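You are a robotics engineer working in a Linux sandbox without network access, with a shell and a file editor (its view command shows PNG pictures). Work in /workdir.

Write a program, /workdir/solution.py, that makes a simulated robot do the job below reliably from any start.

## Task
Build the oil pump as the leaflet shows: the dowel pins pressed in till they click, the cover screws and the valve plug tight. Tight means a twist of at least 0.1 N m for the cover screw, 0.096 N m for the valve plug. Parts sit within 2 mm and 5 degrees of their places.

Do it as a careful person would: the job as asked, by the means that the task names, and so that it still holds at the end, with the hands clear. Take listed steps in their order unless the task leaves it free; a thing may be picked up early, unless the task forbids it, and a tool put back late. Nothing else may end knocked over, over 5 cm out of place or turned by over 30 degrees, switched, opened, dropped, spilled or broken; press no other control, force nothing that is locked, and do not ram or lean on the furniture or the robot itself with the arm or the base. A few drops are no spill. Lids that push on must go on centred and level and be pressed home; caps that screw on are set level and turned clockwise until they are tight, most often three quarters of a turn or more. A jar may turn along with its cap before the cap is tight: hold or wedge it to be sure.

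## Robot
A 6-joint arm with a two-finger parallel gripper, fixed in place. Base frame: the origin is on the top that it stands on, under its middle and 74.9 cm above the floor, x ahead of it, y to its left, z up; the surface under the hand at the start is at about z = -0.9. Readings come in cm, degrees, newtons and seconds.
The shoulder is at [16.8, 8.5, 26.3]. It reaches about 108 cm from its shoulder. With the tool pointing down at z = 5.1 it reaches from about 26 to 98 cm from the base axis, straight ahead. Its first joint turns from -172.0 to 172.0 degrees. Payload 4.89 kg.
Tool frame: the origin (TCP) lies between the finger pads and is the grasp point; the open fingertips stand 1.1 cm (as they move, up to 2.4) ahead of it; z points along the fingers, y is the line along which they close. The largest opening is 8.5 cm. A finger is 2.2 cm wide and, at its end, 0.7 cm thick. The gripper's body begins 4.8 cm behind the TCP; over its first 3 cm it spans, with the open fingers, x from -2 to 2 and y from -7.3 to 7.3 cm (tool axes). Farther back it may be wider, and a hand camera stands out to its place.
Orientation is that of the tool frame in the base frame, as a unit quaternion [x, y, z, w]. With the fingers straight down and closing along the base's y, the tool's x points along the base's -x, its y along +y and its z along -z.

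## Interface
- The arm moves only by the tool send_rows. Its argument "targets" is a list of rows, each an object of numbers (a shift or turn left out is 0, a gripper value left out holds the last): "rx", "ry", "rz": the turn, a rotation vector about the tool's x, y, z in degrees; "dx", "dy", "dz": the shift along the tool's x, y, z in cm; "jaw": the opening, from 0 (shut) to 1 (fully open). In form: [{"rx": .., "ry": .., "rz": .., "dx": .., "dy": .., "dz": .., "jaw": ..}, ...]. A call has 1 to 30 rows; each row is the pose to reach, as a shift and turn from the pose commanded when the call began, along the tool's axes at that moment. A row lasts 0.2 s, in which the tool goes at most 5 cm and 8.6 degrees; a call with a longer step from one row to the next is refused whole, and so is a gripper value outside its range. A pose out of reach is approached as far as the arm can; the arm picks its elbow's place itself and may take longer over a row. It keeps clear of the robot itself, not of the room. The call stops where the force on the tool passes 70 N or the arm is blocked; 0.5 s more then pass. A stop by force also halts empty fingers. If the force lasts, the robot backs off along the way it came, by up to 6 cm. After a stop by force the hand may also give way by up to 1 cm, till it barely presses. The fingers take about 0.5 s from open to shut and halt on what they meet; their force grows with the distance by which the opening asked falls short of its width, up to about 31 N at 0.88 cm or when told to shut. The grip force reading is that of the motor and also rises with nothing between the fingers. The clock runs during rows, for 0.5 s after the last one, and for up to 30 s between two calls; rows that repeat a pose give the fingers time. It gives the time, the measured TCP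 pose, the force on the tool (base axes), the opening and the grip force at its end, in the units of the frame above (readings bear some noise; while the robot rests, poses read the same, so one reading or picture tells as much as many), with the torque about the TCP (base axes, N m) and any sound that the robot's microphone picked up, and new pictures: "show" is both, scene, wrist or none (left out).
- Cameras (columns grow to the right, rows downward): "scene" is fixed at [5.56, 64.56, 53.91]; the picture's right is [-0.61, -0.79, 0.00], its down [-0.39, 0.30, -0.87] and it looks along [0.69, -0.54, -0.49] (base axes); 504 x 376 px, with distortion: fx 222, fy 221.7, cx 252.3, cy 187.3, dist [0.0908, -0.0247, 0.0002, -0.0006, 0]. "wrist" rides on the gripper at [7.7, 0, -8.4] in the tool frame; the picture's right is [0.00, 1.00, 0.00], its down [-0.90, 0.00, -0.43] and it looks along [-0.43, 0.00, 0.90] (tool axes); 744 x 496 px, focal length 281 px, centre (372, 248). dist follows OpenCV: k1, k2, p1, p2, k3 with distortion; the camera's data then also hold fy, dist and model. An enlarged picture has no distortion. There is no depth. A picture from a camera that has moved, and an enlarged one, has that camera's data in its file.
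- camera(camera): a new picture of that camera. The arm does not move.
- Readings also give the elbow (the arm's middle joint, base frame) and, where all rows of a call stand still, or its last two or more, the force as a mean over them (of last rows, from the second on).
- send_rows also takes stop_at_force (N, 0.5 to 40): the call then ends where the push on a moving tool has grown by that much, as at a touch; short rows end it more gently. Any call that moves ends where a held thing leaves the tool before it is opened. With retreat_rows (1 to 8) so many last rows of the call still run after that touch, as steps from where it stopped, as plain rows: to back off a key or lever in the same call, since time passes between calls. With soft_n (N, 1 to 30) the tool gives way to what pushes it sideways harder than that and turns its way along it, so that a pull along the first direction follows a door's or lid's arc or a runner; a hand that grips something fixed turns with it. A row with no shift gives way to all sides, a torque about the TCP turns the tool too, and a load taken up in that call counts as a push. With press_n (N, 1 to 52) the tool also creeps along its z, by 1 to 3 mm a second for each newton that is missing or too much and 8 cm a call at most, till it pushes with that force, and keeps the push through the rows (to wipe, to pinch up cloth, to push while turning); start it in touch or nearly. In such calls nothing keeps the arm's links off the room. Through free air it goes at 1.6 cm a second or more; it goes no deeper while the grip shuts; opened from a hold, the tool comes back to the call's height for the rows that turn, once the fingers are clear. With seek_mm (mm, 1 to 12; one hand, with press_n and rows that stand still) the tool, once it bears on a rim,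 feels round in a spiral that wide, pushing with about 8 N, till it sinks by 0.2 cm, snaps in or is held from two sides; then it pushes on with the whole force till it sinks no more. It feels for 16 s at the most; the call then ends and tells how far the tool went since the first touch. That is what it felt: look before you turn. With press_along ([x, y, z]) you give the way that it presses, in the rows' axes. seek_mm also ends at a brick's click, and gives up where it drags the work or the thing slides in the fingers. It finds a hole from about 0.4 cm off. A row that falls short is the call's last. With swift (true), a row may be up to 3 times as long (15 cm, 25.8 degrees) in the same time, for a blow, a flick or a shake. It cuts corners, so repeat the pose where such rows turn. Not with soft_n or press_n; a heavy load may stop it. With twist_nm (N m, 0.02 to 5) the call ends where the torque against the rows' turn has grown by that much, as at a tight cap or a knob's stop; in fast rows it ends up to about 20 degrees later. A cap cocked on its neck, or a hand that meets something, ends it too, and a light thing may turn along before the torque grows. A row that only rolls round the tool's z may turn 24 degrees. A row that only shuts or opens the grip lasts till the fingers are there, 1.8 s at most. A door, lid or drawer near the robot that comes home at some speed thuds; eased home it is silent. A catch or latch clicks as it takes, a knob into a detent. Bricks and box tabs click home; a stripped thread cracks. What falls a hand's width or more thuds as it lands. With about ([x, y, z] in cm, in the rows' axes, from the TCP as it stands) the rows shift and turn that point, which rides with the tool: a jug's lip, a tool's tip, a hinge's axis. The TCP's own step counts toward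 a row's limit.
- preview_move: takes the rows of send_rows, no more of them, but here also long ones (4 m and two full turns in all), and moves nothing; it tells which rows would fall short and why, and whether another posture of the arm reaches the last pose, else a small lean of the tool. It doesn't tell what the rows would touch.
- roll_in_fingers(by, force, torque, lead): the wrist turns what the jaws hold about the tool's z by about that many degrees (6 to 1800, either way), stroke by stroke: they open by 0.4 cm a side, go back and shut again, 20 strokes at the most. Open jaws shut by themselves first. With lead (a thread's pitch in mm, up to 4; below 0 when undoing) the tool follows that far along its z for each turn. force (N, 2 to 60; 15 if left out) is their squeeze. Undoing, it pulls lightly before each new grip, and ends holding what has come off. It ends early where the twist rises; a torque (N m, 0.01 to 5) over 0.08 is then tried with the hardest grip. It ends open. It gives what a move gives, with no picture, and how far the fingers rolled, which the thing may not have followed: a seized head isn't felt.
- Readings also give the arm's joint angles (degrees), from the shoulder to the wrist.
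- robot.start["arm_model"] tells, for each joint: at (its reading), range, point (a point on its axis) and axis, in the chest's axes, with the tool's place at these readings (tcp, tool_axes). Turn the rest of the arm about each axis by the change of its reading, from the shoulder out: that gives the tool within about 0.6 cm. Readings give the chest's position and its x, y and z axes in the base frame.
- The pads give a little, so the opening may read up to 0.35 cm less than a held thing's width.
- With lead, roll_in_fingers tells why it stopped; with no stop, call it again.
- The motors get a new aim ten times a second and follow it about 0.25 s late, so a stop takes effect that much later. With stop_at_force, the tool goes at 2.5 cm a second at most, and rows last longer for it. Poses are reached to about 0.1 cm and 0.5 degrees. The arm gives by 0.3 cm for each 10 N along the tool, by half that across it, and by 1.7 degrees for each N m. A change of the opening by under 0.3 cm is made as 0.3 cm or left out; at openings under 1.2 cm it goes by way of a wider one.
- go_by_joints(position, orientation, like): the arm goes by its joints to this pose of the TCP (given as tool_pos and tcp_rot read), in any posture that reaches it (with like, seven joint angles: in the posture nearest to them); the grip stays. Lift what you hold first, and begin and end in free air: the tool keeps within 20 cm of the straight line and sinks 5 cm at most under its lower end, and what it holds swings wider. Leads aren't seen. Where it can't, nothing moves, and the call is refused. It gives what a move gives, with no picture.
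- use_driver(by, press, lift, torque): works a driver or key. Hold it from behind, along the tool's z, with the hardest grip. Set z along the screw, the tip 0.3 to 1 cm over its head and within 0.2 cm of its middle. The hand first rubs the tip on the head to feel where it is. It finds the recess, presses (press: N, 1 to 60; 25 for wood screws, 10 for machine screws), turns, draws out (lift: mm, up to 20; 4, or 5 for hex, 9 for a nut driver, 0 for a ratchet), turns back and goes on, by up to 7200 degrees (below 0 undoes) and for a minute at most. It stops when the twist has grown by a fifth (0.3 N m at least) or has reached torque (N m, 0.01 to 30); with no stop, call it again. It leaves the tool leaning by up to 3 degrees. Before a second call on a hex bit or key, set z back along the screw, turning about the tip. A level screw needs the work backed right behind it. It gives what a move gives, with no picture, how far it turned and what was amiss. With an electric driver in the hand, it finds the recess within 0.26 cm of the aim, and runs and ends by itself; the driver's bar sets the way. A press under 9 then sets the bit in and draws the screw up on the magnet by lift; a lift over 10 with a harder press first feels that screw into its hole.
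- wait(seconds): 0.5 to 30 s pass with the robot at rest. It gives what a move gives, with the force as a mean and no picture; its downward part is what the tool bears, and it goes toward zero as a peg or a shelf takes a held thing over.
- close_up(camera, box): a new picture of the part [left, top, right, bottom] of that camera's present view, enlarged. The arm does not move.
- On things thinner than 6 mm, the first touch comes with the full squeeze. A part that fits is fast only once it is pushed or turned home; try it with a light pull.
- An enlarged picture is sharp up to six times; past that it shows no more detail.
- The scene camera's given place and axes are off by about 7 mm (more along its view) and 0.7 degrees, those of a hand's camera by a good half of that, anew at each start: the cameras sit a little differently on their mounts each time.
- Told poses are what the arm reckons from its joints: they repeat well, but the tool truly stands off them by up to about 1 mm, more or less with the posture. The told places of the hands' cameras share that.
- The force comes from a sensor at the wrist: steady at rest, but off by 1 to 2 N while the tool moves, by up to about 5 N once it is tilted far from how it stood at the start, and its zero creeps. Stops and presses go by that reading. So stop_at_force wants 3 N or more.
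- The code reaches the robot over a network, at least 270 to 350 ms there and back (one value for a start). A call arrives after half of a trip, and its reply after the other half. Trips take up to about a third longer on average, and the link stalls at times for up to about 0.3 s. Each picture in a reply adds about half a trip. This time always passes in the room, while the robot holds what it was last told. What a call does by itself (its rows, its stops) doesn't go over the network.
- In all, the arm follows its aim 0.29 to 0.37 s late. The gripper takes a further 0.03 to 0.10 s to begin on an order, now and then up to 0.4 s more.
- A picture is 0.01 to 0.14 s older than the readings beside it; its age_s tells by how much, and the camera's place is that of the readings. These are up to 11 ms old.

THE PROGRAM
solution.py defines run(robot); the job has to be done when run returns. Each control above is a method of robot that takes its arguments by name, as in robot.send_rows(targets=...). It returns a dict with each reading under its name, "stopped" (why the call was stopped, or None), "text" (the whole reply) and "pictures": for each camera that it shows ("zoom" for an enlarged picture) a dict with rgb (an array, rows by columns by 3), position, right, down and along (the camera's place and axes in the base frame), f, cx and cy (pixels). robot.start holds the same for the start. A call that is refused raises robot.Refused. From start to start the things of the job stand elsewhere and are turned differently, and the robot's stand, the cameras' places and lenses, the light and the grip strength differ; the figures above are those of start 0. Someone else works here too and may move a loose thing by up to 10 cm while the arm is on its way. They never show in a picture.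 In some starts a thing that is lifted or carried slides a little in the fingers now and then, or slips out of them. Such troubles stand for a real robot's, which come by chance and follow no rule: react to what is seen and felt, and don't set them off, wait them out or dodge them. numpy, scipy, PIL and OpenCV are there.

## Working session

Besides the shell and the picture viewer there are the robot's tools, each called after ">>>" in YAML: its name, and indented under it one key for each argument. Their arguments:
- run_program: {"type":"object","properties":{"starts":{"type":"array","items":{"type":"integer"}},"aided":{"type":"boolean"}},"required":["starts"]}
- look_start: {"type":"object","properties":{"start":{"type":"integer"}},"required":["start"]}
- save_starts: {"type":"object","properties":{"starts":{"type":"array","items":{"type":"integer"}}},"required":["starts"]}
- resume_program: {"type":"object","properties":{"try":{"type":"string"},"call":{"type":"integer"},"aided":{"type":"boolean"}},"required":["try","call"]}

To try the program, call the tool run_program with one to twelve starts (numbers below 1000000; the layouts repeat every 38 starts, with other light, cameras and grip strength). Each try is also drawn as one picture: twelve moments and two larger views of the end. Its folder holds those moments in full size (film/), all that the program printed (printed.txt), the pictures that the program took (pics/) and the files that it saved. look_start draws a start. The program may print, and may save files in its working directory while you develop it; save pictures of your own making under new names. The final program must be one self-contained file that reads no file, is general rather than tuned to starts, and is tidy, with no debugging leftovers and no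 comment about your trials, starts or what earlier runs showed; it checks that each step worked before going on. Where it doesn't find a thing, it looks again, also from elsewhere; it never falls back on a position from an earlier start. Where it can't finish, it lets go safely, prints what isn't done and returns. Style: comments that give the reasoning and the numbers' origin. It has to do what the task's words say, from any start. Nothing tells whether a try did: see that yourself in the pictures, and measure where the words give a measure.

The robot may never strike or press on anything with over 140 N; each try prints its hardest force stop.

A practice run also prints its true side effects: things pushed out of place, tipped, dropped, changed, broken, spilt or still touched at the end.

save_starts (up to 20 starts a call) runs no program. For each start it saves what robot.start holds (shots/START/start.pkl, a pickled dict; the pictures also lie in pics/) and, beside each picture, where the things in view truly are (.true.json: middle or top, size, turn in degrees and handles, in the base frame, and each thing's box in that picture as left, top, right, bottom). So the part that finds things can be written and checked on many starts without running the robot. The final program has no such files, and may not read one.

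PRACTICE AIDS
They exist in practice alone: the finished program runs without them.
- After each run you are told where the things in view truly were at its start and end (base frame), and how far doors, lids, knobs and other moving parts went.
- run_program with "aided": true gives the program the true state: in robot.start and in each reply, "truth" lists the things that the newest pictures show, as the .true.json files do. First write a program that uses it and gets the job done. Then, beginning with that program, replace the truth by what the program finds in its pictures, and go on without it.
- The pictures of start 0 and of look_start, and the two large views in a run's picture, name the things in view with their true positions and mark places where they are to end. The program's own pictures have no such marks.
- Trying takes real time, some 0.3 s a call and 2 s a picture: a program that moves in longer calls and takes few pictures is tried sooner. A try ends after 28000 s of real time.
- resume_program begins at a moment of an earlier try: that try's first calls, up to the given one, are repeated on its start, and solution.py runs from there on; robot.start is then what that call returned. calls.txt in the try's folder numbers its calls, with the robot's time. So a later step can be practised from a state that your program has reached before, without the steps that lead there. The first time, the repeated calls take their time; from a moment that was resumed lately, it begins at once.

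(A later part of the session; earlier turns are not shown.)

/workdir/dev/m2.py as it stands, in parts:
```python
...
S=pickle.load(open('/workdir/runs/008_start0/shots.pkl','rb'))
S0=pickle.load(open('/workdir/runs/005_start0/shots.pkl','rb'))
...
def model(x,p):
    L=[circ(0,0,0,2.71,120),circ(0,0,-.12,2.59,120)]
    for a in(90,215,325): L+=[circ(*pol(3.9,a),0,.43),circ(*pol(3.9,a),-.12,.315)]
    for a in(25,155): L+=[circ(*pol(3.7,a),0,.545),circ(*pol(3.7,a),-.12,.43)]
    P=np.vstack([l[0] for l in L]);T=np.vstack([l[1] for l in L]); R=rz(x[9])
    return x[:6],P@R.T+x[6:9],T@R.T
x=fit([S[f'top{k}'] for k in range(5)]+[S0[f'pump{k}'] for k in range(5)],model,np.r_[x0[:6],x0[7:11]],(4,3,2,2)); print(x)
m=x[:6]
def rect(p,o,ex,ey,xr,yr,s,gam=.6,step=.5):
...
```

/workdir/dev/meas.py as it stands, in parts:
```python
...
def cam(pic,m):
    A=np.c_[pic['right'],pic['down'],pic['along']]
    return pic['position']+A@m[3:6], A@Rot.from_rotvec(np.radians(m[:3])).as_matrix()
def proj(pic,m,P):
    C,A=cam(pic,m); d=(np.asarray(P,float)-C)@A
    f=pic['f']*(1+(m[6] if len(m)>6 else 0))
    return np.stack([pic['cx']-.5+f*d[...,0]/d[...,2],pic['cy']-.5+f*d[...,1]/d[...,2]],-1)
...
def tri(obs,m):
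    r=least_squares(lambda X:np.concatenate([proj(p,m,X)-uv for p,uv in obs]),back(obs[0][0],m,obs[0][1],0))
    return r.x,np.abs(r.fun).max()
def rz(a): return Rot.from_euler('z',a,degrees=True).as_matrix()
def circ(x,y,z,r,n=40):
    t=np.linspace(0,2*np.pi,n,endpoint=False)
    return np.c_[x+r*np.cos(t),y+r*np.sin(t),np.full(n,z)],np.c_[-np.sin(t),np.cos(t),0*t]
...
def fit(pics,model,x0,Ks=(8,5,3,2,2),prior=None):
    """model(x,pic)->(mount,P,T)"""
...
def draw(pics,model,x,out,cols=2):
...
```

View /workdir/pics/m.png

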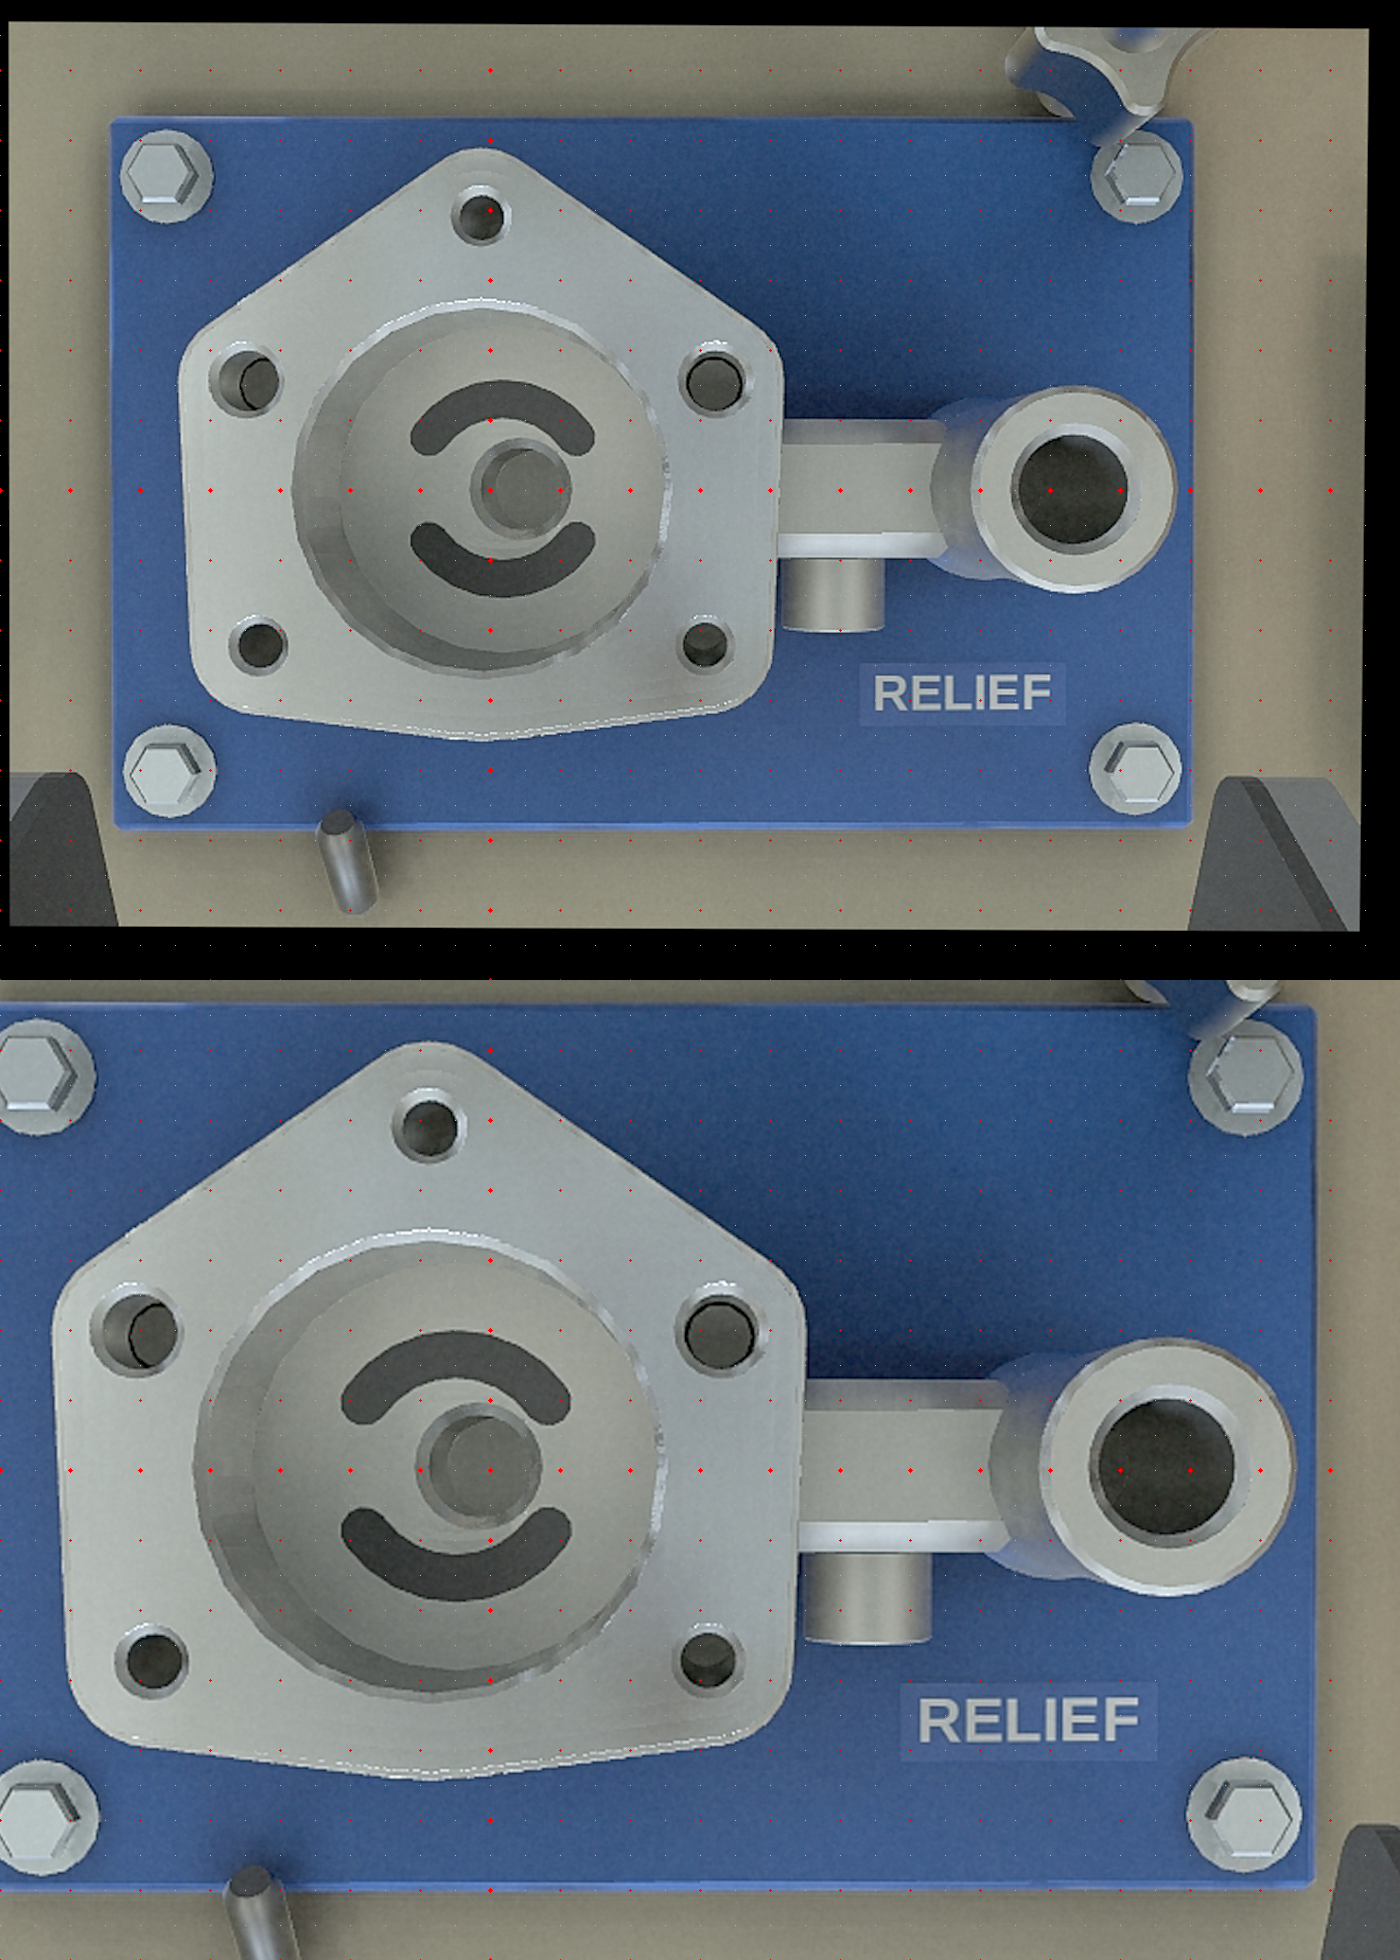

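View /workdir/pics/m2.png

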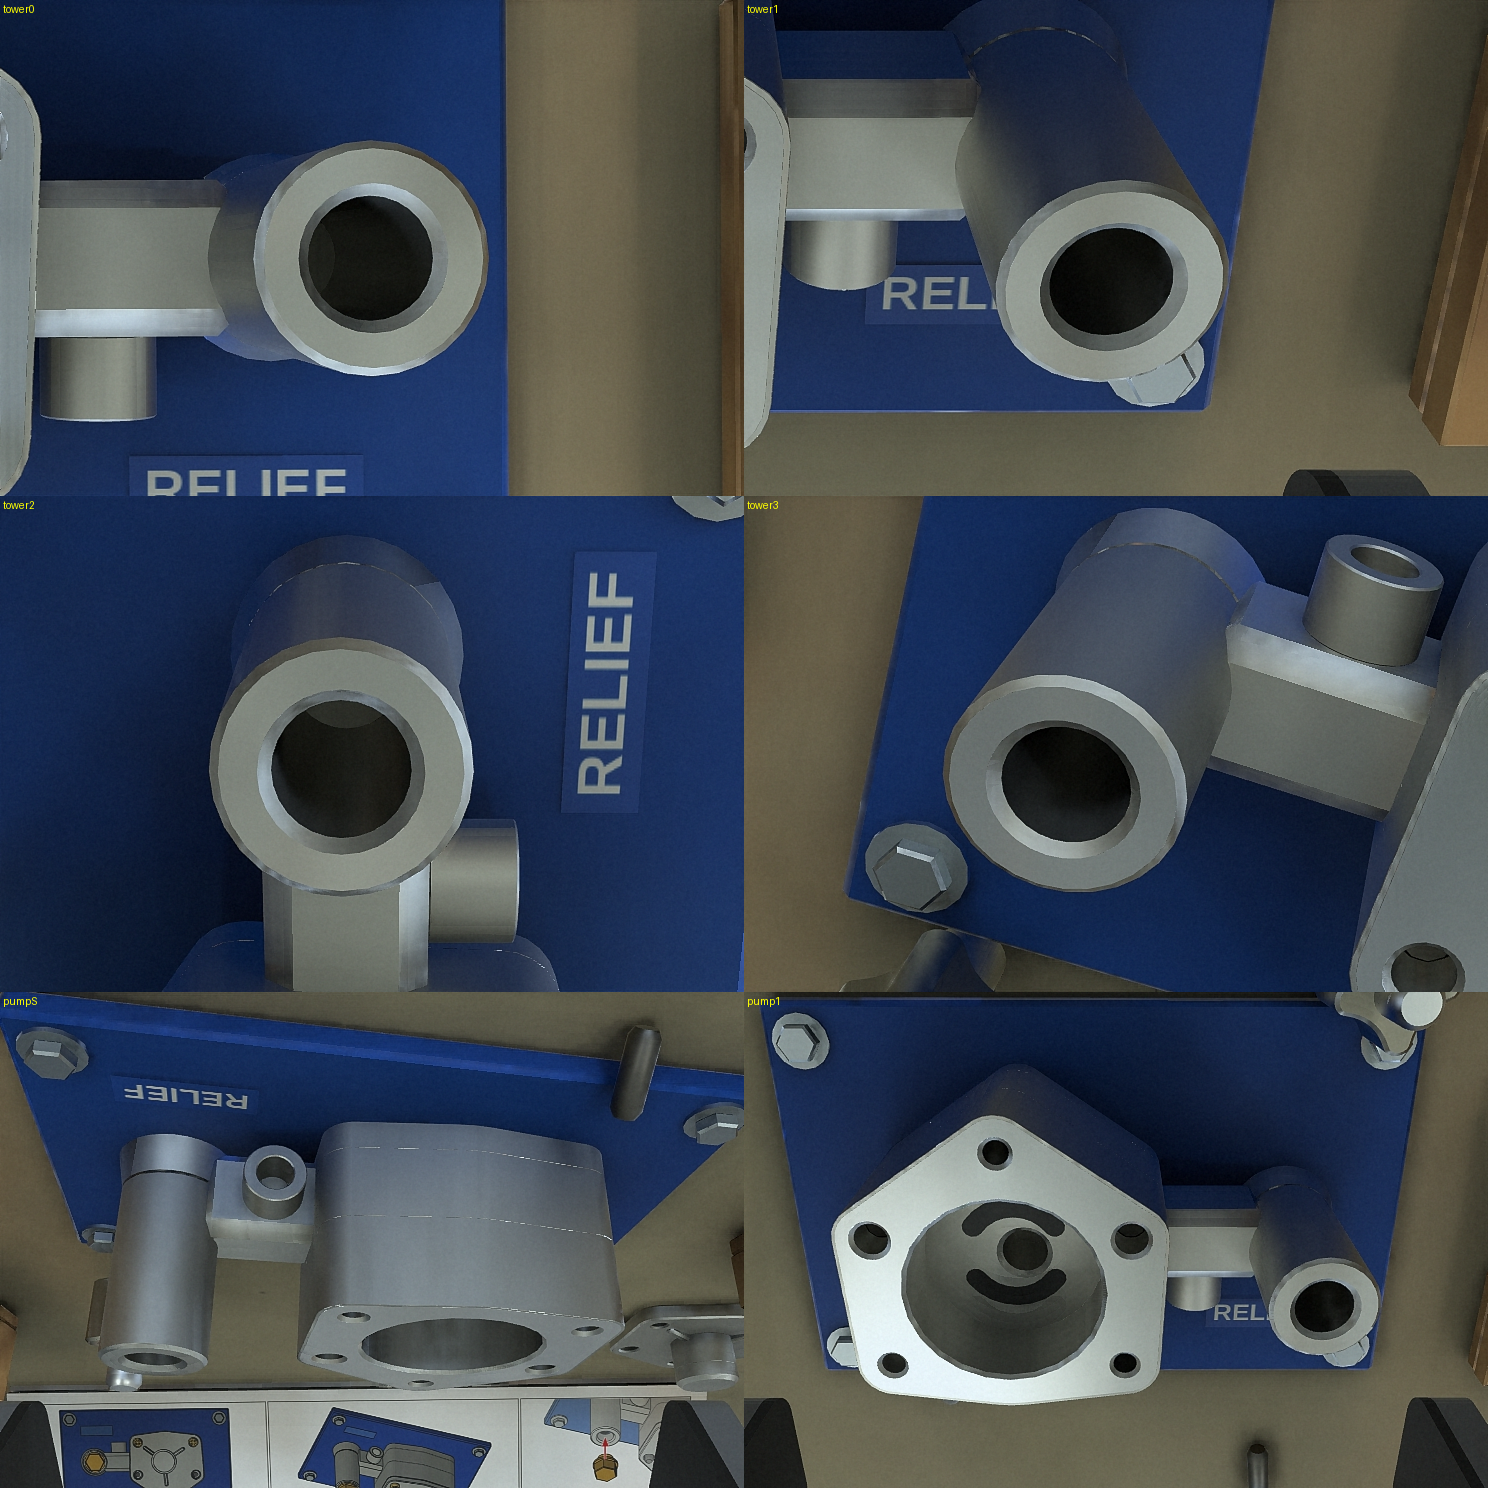

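View /workdir/pics/m3.png

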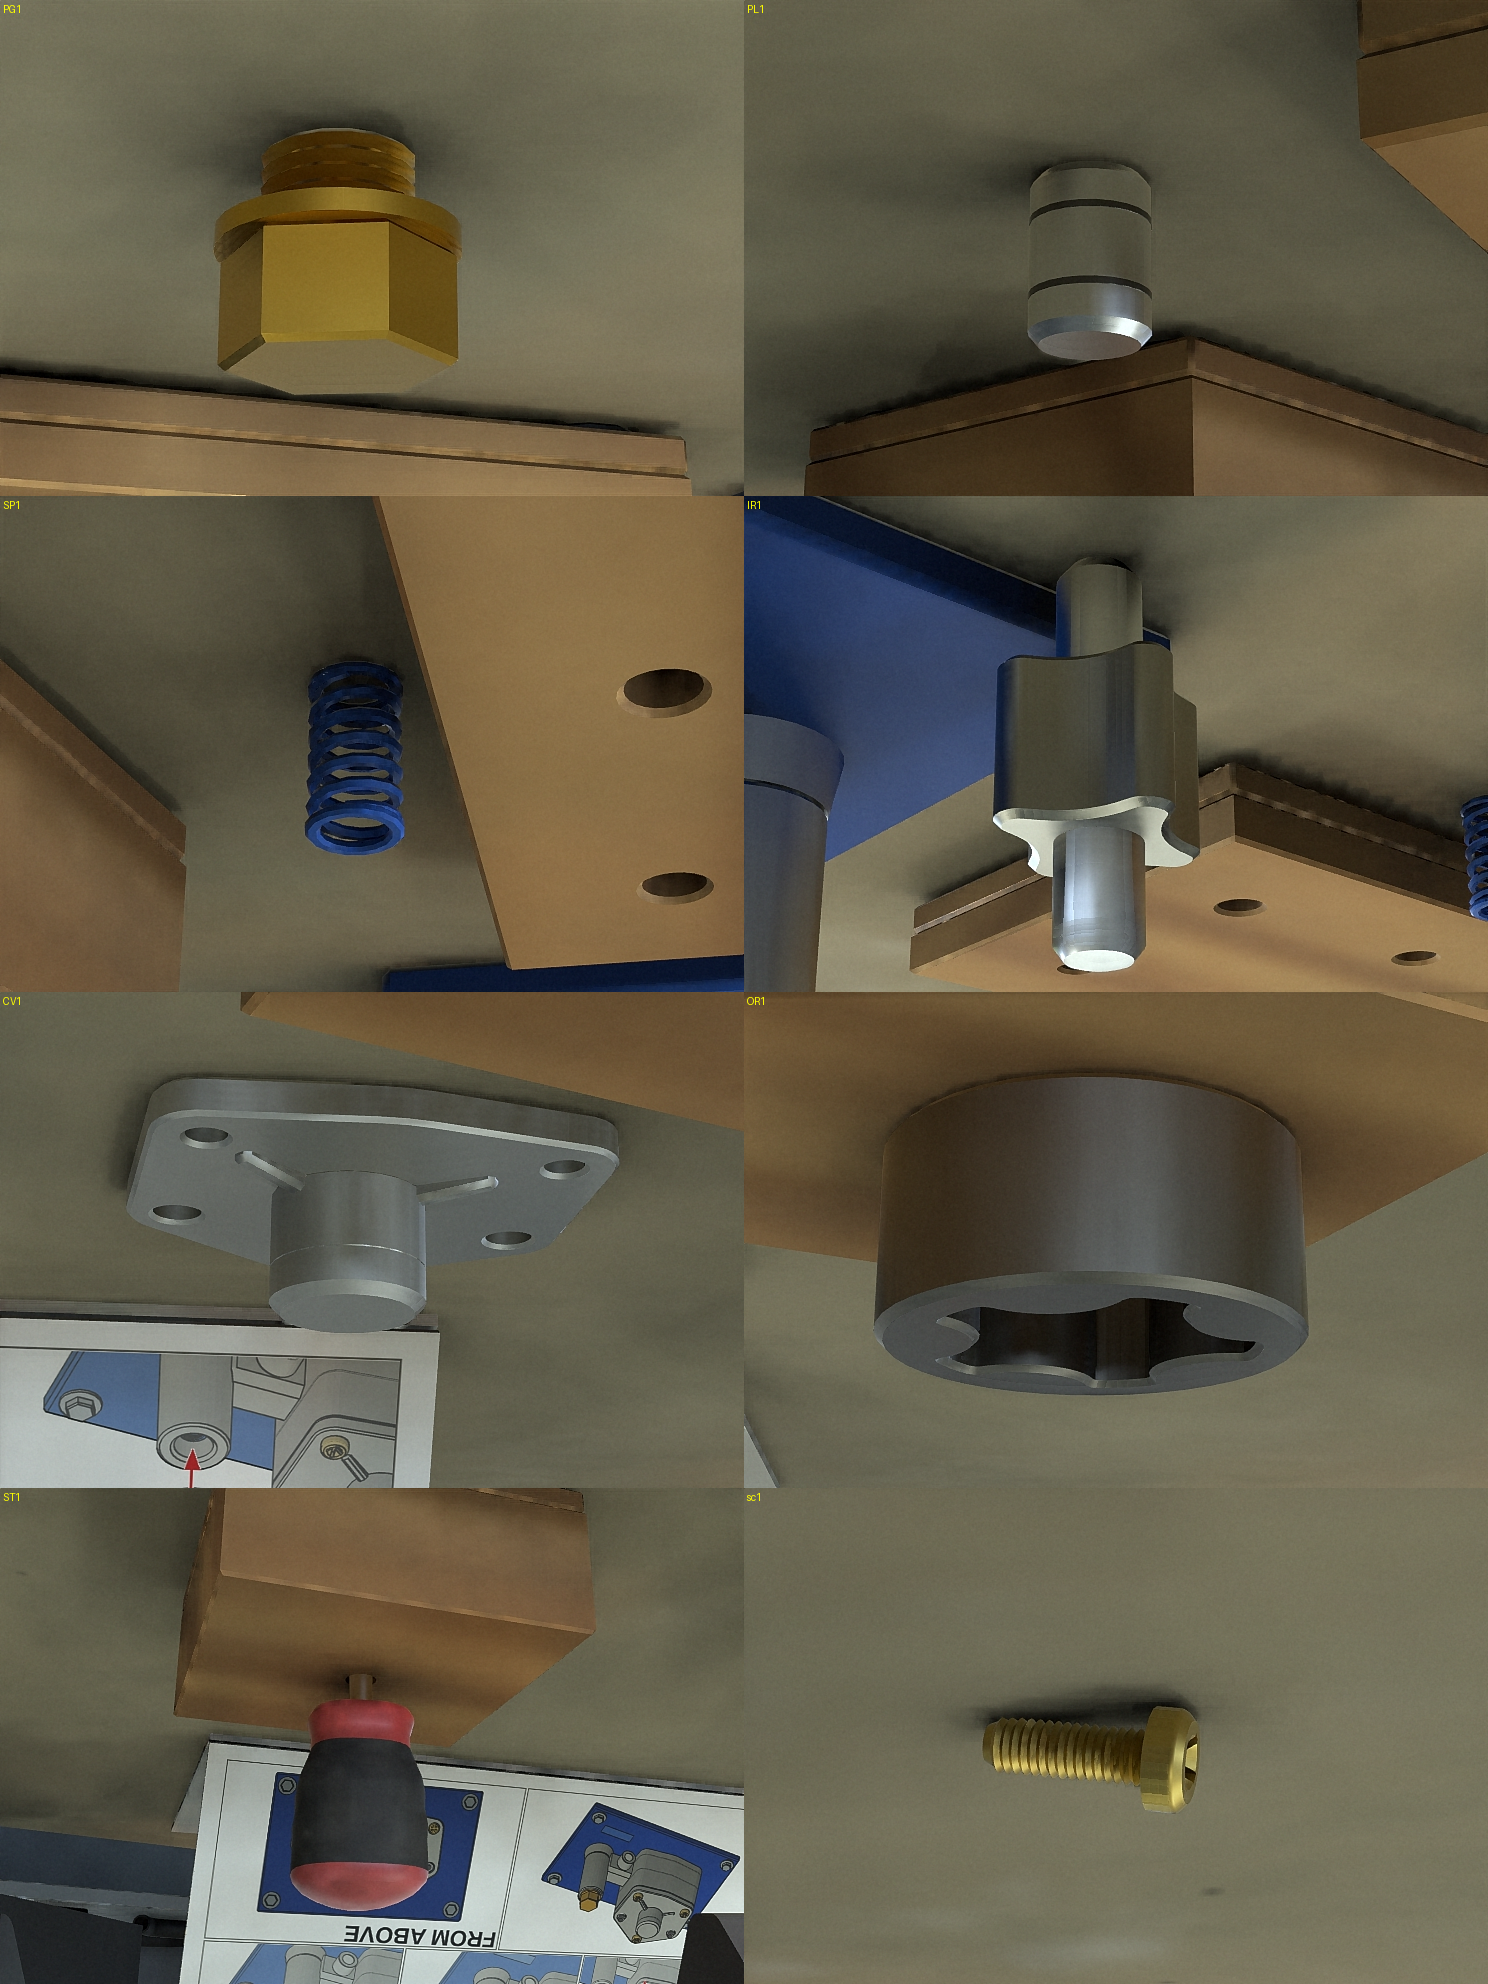

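```bash
cd /workdir/dev; cat > m3.py <<'E'
from m2 import *
for nm,D,keys in (('old',S0,[f'pump{k}' for k in range(5)]),('new',S,[f'{n}{k}' for k in range(5) for n in('pump','top')])):
    xs=fit([D[k] for k in keys],model,x,(8,6,4,3,2,2)); print(nm,xs)
    for k in keys:
        mm=lambda y,p: model(np.r_[xs[:6],y],p)
        y=fit([D[k]],mm,xs[6:],(8,5,3,2,2)); print(k,y-xs[6:],D[k]['position'],D[k]['age_s'],D[k]['f'],D[k]['cx'],D[k]['cy'])
E
python3 m3.py | paste - -
```

```text
rms 0.6592805617482568 med 0.4207665839323389	[  0.713  -0.191   0.25    0.414   0.138  -0.109  57.762 -10.666   5.173 129.974]
rms 0.48298993426216996 med 0.3281997156944322	old [  0.399  -0.101   0.25    0.38    0.017  -0.128  57.757 -10.657   5.169 129.969]
rms 0.3395930879403424 med 0.23056083917212494	pump0 [-0.    -0.013 -0.006  0.003] [ 59.   -13.53  26.04] 0.042 1018.1 373.8 253.4
rms 0.3225439989703043 med 0.2362806532518552	pump1 [-0.009  0.001  0.001  0.05 ] [52.83 -6.29 23.95] 0.034 1025.6 375.6 251.6
rms 0.3750334586623837 med 0.1874637115969153	pump2 [ 0.007  0.027 -0.016 -0.037] [ 51.78 -19.6   23.94] 0.024 1020.6 377.4 248.0
rms 0.37356882378629713 med 0.21957495164684926	pump3 [0.013 0.005 0.016 0.046] [65.06 -6.2  24.  ] 0.044 1025.6 372.0 251.6
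rms 0.38682765791035 med 0.22064454972154574	pump4 [ 0.002 -0.003  0.003 -0.017] [ 66.93 -17.36  23.94] 0.048 1010.7 388.2 273.2
rms 0.5254955603451411 med 0.2979606273523733	new [ -0.075  -0.08    0.453   0.368  -0.181  -0.107  57.81  -10.801   5.154 129.767]
rms 0.3146584306350753 med 0.15299203543462428	pump0 [-0.     0.002  0.02   0.047] [56.17 -8.77 26.24] 0.022 814.1 373.4 249.4
rms 0.4161241228593916 med 0.2834103444936225	top0 [ 0.001 -0.001  0.029  0.05 ] [56.17 -8.77 26.25] 0.043 1202.4 517.4 248.0
rms 0.46362290540286294 med 0.19615059407130955	pump1 [ 0.006 -0.    -0.026 -0.037] [ 48.25 -15.42  23.8 ] 0.021 810.9 374.9 245.1
rms 0.4424897327647486 med 0.2706827587530548	top1 [-0.007 -0.005 -0.019 -0.024] [ 48.24 -15.42  23.8 ] 0.022 1216.4 519.1 170.1
rms 0.5273766976226496 med 0.20926803928816595	pump2 [ 0.006 -0.004 -0.004 -0.009] [49.42 -0.84 23.81] 0.05 810.9 369.1 252.3
rms 0.4605778795753517 med 0.2670093952632752	top2 [ 0.009 -0.002 -0.006 -0.006] [49.42 -0.84 23.81] 0.024 1279.6 369.7 50.1
rms 0.46973802850979546 med 0.165264142822918	pump3 [ 0.    -0.009 -0.014  0.021] [61.28  0.28 23.82] 0.037 810.9 373.4 250.9
rms 0.4622303404127069 med 0.28896892333612	top3 [-0.001 -0.003 -0.005  0.019] [61.28  0.28 23.83] 0.044 1234.3 240.3 136.1
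rms 0.4065849878434848 med 0.19449318876386124	pump4 [ 0.     0.007  0.005 -0.032] [ 59.75 -18.45  23.86] 0.044 810.9 373.4 248.0
rms 0.44246586016555667 med 0.28766725042560964	top4 [ 0.001  0.004  0.014 -0.027] [ 59.75 -18.45  23.86] 0.025 1162.3 421.6 297.6
```

```bash
cd /workdir/dev; sed -i "s/^x=fit.*/x=np.array([-0.075,-0.08,0.453,0.368,-0.181,-0.107,57.81,-10.801,5.154,129.767])/" m2.py; cat > m4.py <<'E'
from m2 import *
R=rz(x[9]); c=x[6:9]
def M(L):
    P=np.vstack([l[0] for l in L]);T=np.vstack([l[1] for l in L]); return m,P@R.T+c,T@R.T
def line(a,b,n=30):
    a,b=np.array(a,float),np.array(b,float); t=np.linspace(.05,.95,n)[:,None]; return a+(b-a)*t,np.tile(b-a,(n,1))
X,e=tri([(S['tower0'],(372,258)),(S['tower1'],(370,284)),(S['tower2'],(341,276)),(S['tower3'],(319,294))],m); X=(X-c)@R; print(X,e)
tw=lambda y,p: M([circ(y[0],y[1],y[2],y[3]),circ(y[0],y[1],y[2]-y[4],y[5]),circ(y[0],y[1],y[2],y[6]),circ(y[0],y[1],y[2]-y[7],y[8])])
pics=[S[f'tower{k}'] for k in range(5)]
y=fit(pics,tw,[*X,.9,.15,.75,1.35,.1,1.45],(5,3,2,2)); print('tower',y)
# plate, washers
X,e=tri([(S['tower3'],(917-744,868-496)),(S['pump1'],(1353-744,1345-992))],m); print('washer',(X-c)@R,e)
def pl(y,p):
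    x0,x1,y0,y1,z,bx0,bx1,by,bz,br=y
    return M([line([x0,y0,z],[x1,y0,z]),line([x0,y1,z],[x1,y1,z]),line([x0,y0,z],[x0,y1,z]),line([x1,y0,z],[x1,y1,z])]+[circ(a,(y0+y1)/2+b,bz,br) for a in(bx0,bx1) for b in(by,-by)])
pics=[S[f'pump{k}'] for k in range(5)]
y=fit(pics,pl,[-7.1,11.9,-6,6.6,-5.3,-6.1,10.9,5.3,-5.1,.8],(8,5,3,2,2)); print('plate',y); draw(pics[:4],pl,y,'/workdir/pics/m2.png')
X,e=tri([(S['pump1'],(1025-744,1250-992)),(S['pump0'],proj(S['pump0'],np.array([0.713,-0.191,0.25,0.414,0.138,-0.109]),np.array([57.762,-10.666,5.173])+rz(129.974)@[.44,.03,0]))],m); print('shaft',(X-c)@R,e)
sh=lambda y,p: M([circ(y[0],y[1],y[2],y[3]),circ(y[0],y[1],y[2]-y[4],y[5])])
y=fit([S[f'top{k}'] for k in range(5)],sh,[*((X-c)@R),.8,.15,.65],(5,3,2,2)); print('shaft',y)
T0=c[2]-6
a=rect(S['top0'],c,R[:,0],R[:,1],(-5,5),(-4.5,5.5),75)
def side(n,P,xr,yr,s):
    C,A=cam(S[n],m); v=np.array(P)-C; v[2]=0; v/=np.linalg.norm(v); return rect(S[n],np.array(P),np.cross(v,[0,0,1]),np.array([0,0,1.]),xr,yr,s)
def top(n,P,yaw,r,s):
    Q=rz(yaw); return rect(S[n],np.array(P),Q[:,0],Q[:,1],(-r,r),(-r,r),s)
b=top('CV0',[58,-32.55,T0+.7],138,5,75)
d=top('OR0',[73.5,-29.05,T0+5.2],143,3,125); e=top('IR0',[46.15,-8.1,T0+3.9],-86,3,125)
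cv2.imwrite('/workdir/pics/m.png',np.vstack([np.hstack([a,b]),np.hstack([d,e])])[...,::-1])
ims=[side('PG1',[53.4,16.5,T0],(-1.5,1.5),(-.5,3),160),side('PL1',[30.6,8.25,T0],(-1.5,1.5),(-.5,3),160),side('SP1',[40.4,1.7,T0],(-1.5,1.5),(-.5,3),160)]
im2=[side('IR1',[46.15,-8.1,T0],(-2,2),(-.5,6.5),120),side('CV1',[58,-32.55,T0],(-4,4),(-2,5),120)]
cv2.imwrite('/workdir/pics/m3.png',np.vstack([np.hstack(ims),np.hstack(im2)])[...,::-1])
E
python3 m4.py
```

```text
[8.293 0.012 0.751] 1.9813958873434672
rms 0.6880795837600041 med 0.4175674246992915
tower [8.288 0.003 0.806 0.907 0.148 0.762 1.33  0.108 1.434]
washer [9.147 0.254 2.826] 31.316098538967594
rms 0.5031358942580527 med 0.3806076611105245
plate [-7.408 12.069 -6.168  6.667 -5.512 -6.267 10.938  5.278 -5.18   0.817]
shaft [ 0.279  0.002 -2.635] 0.40817450220993123
rms 0.3485810154360045 med 0.22033165952828251
shaft [ 0.288 -0.001 -2.462  0.814  0.16   0.66 ]
```

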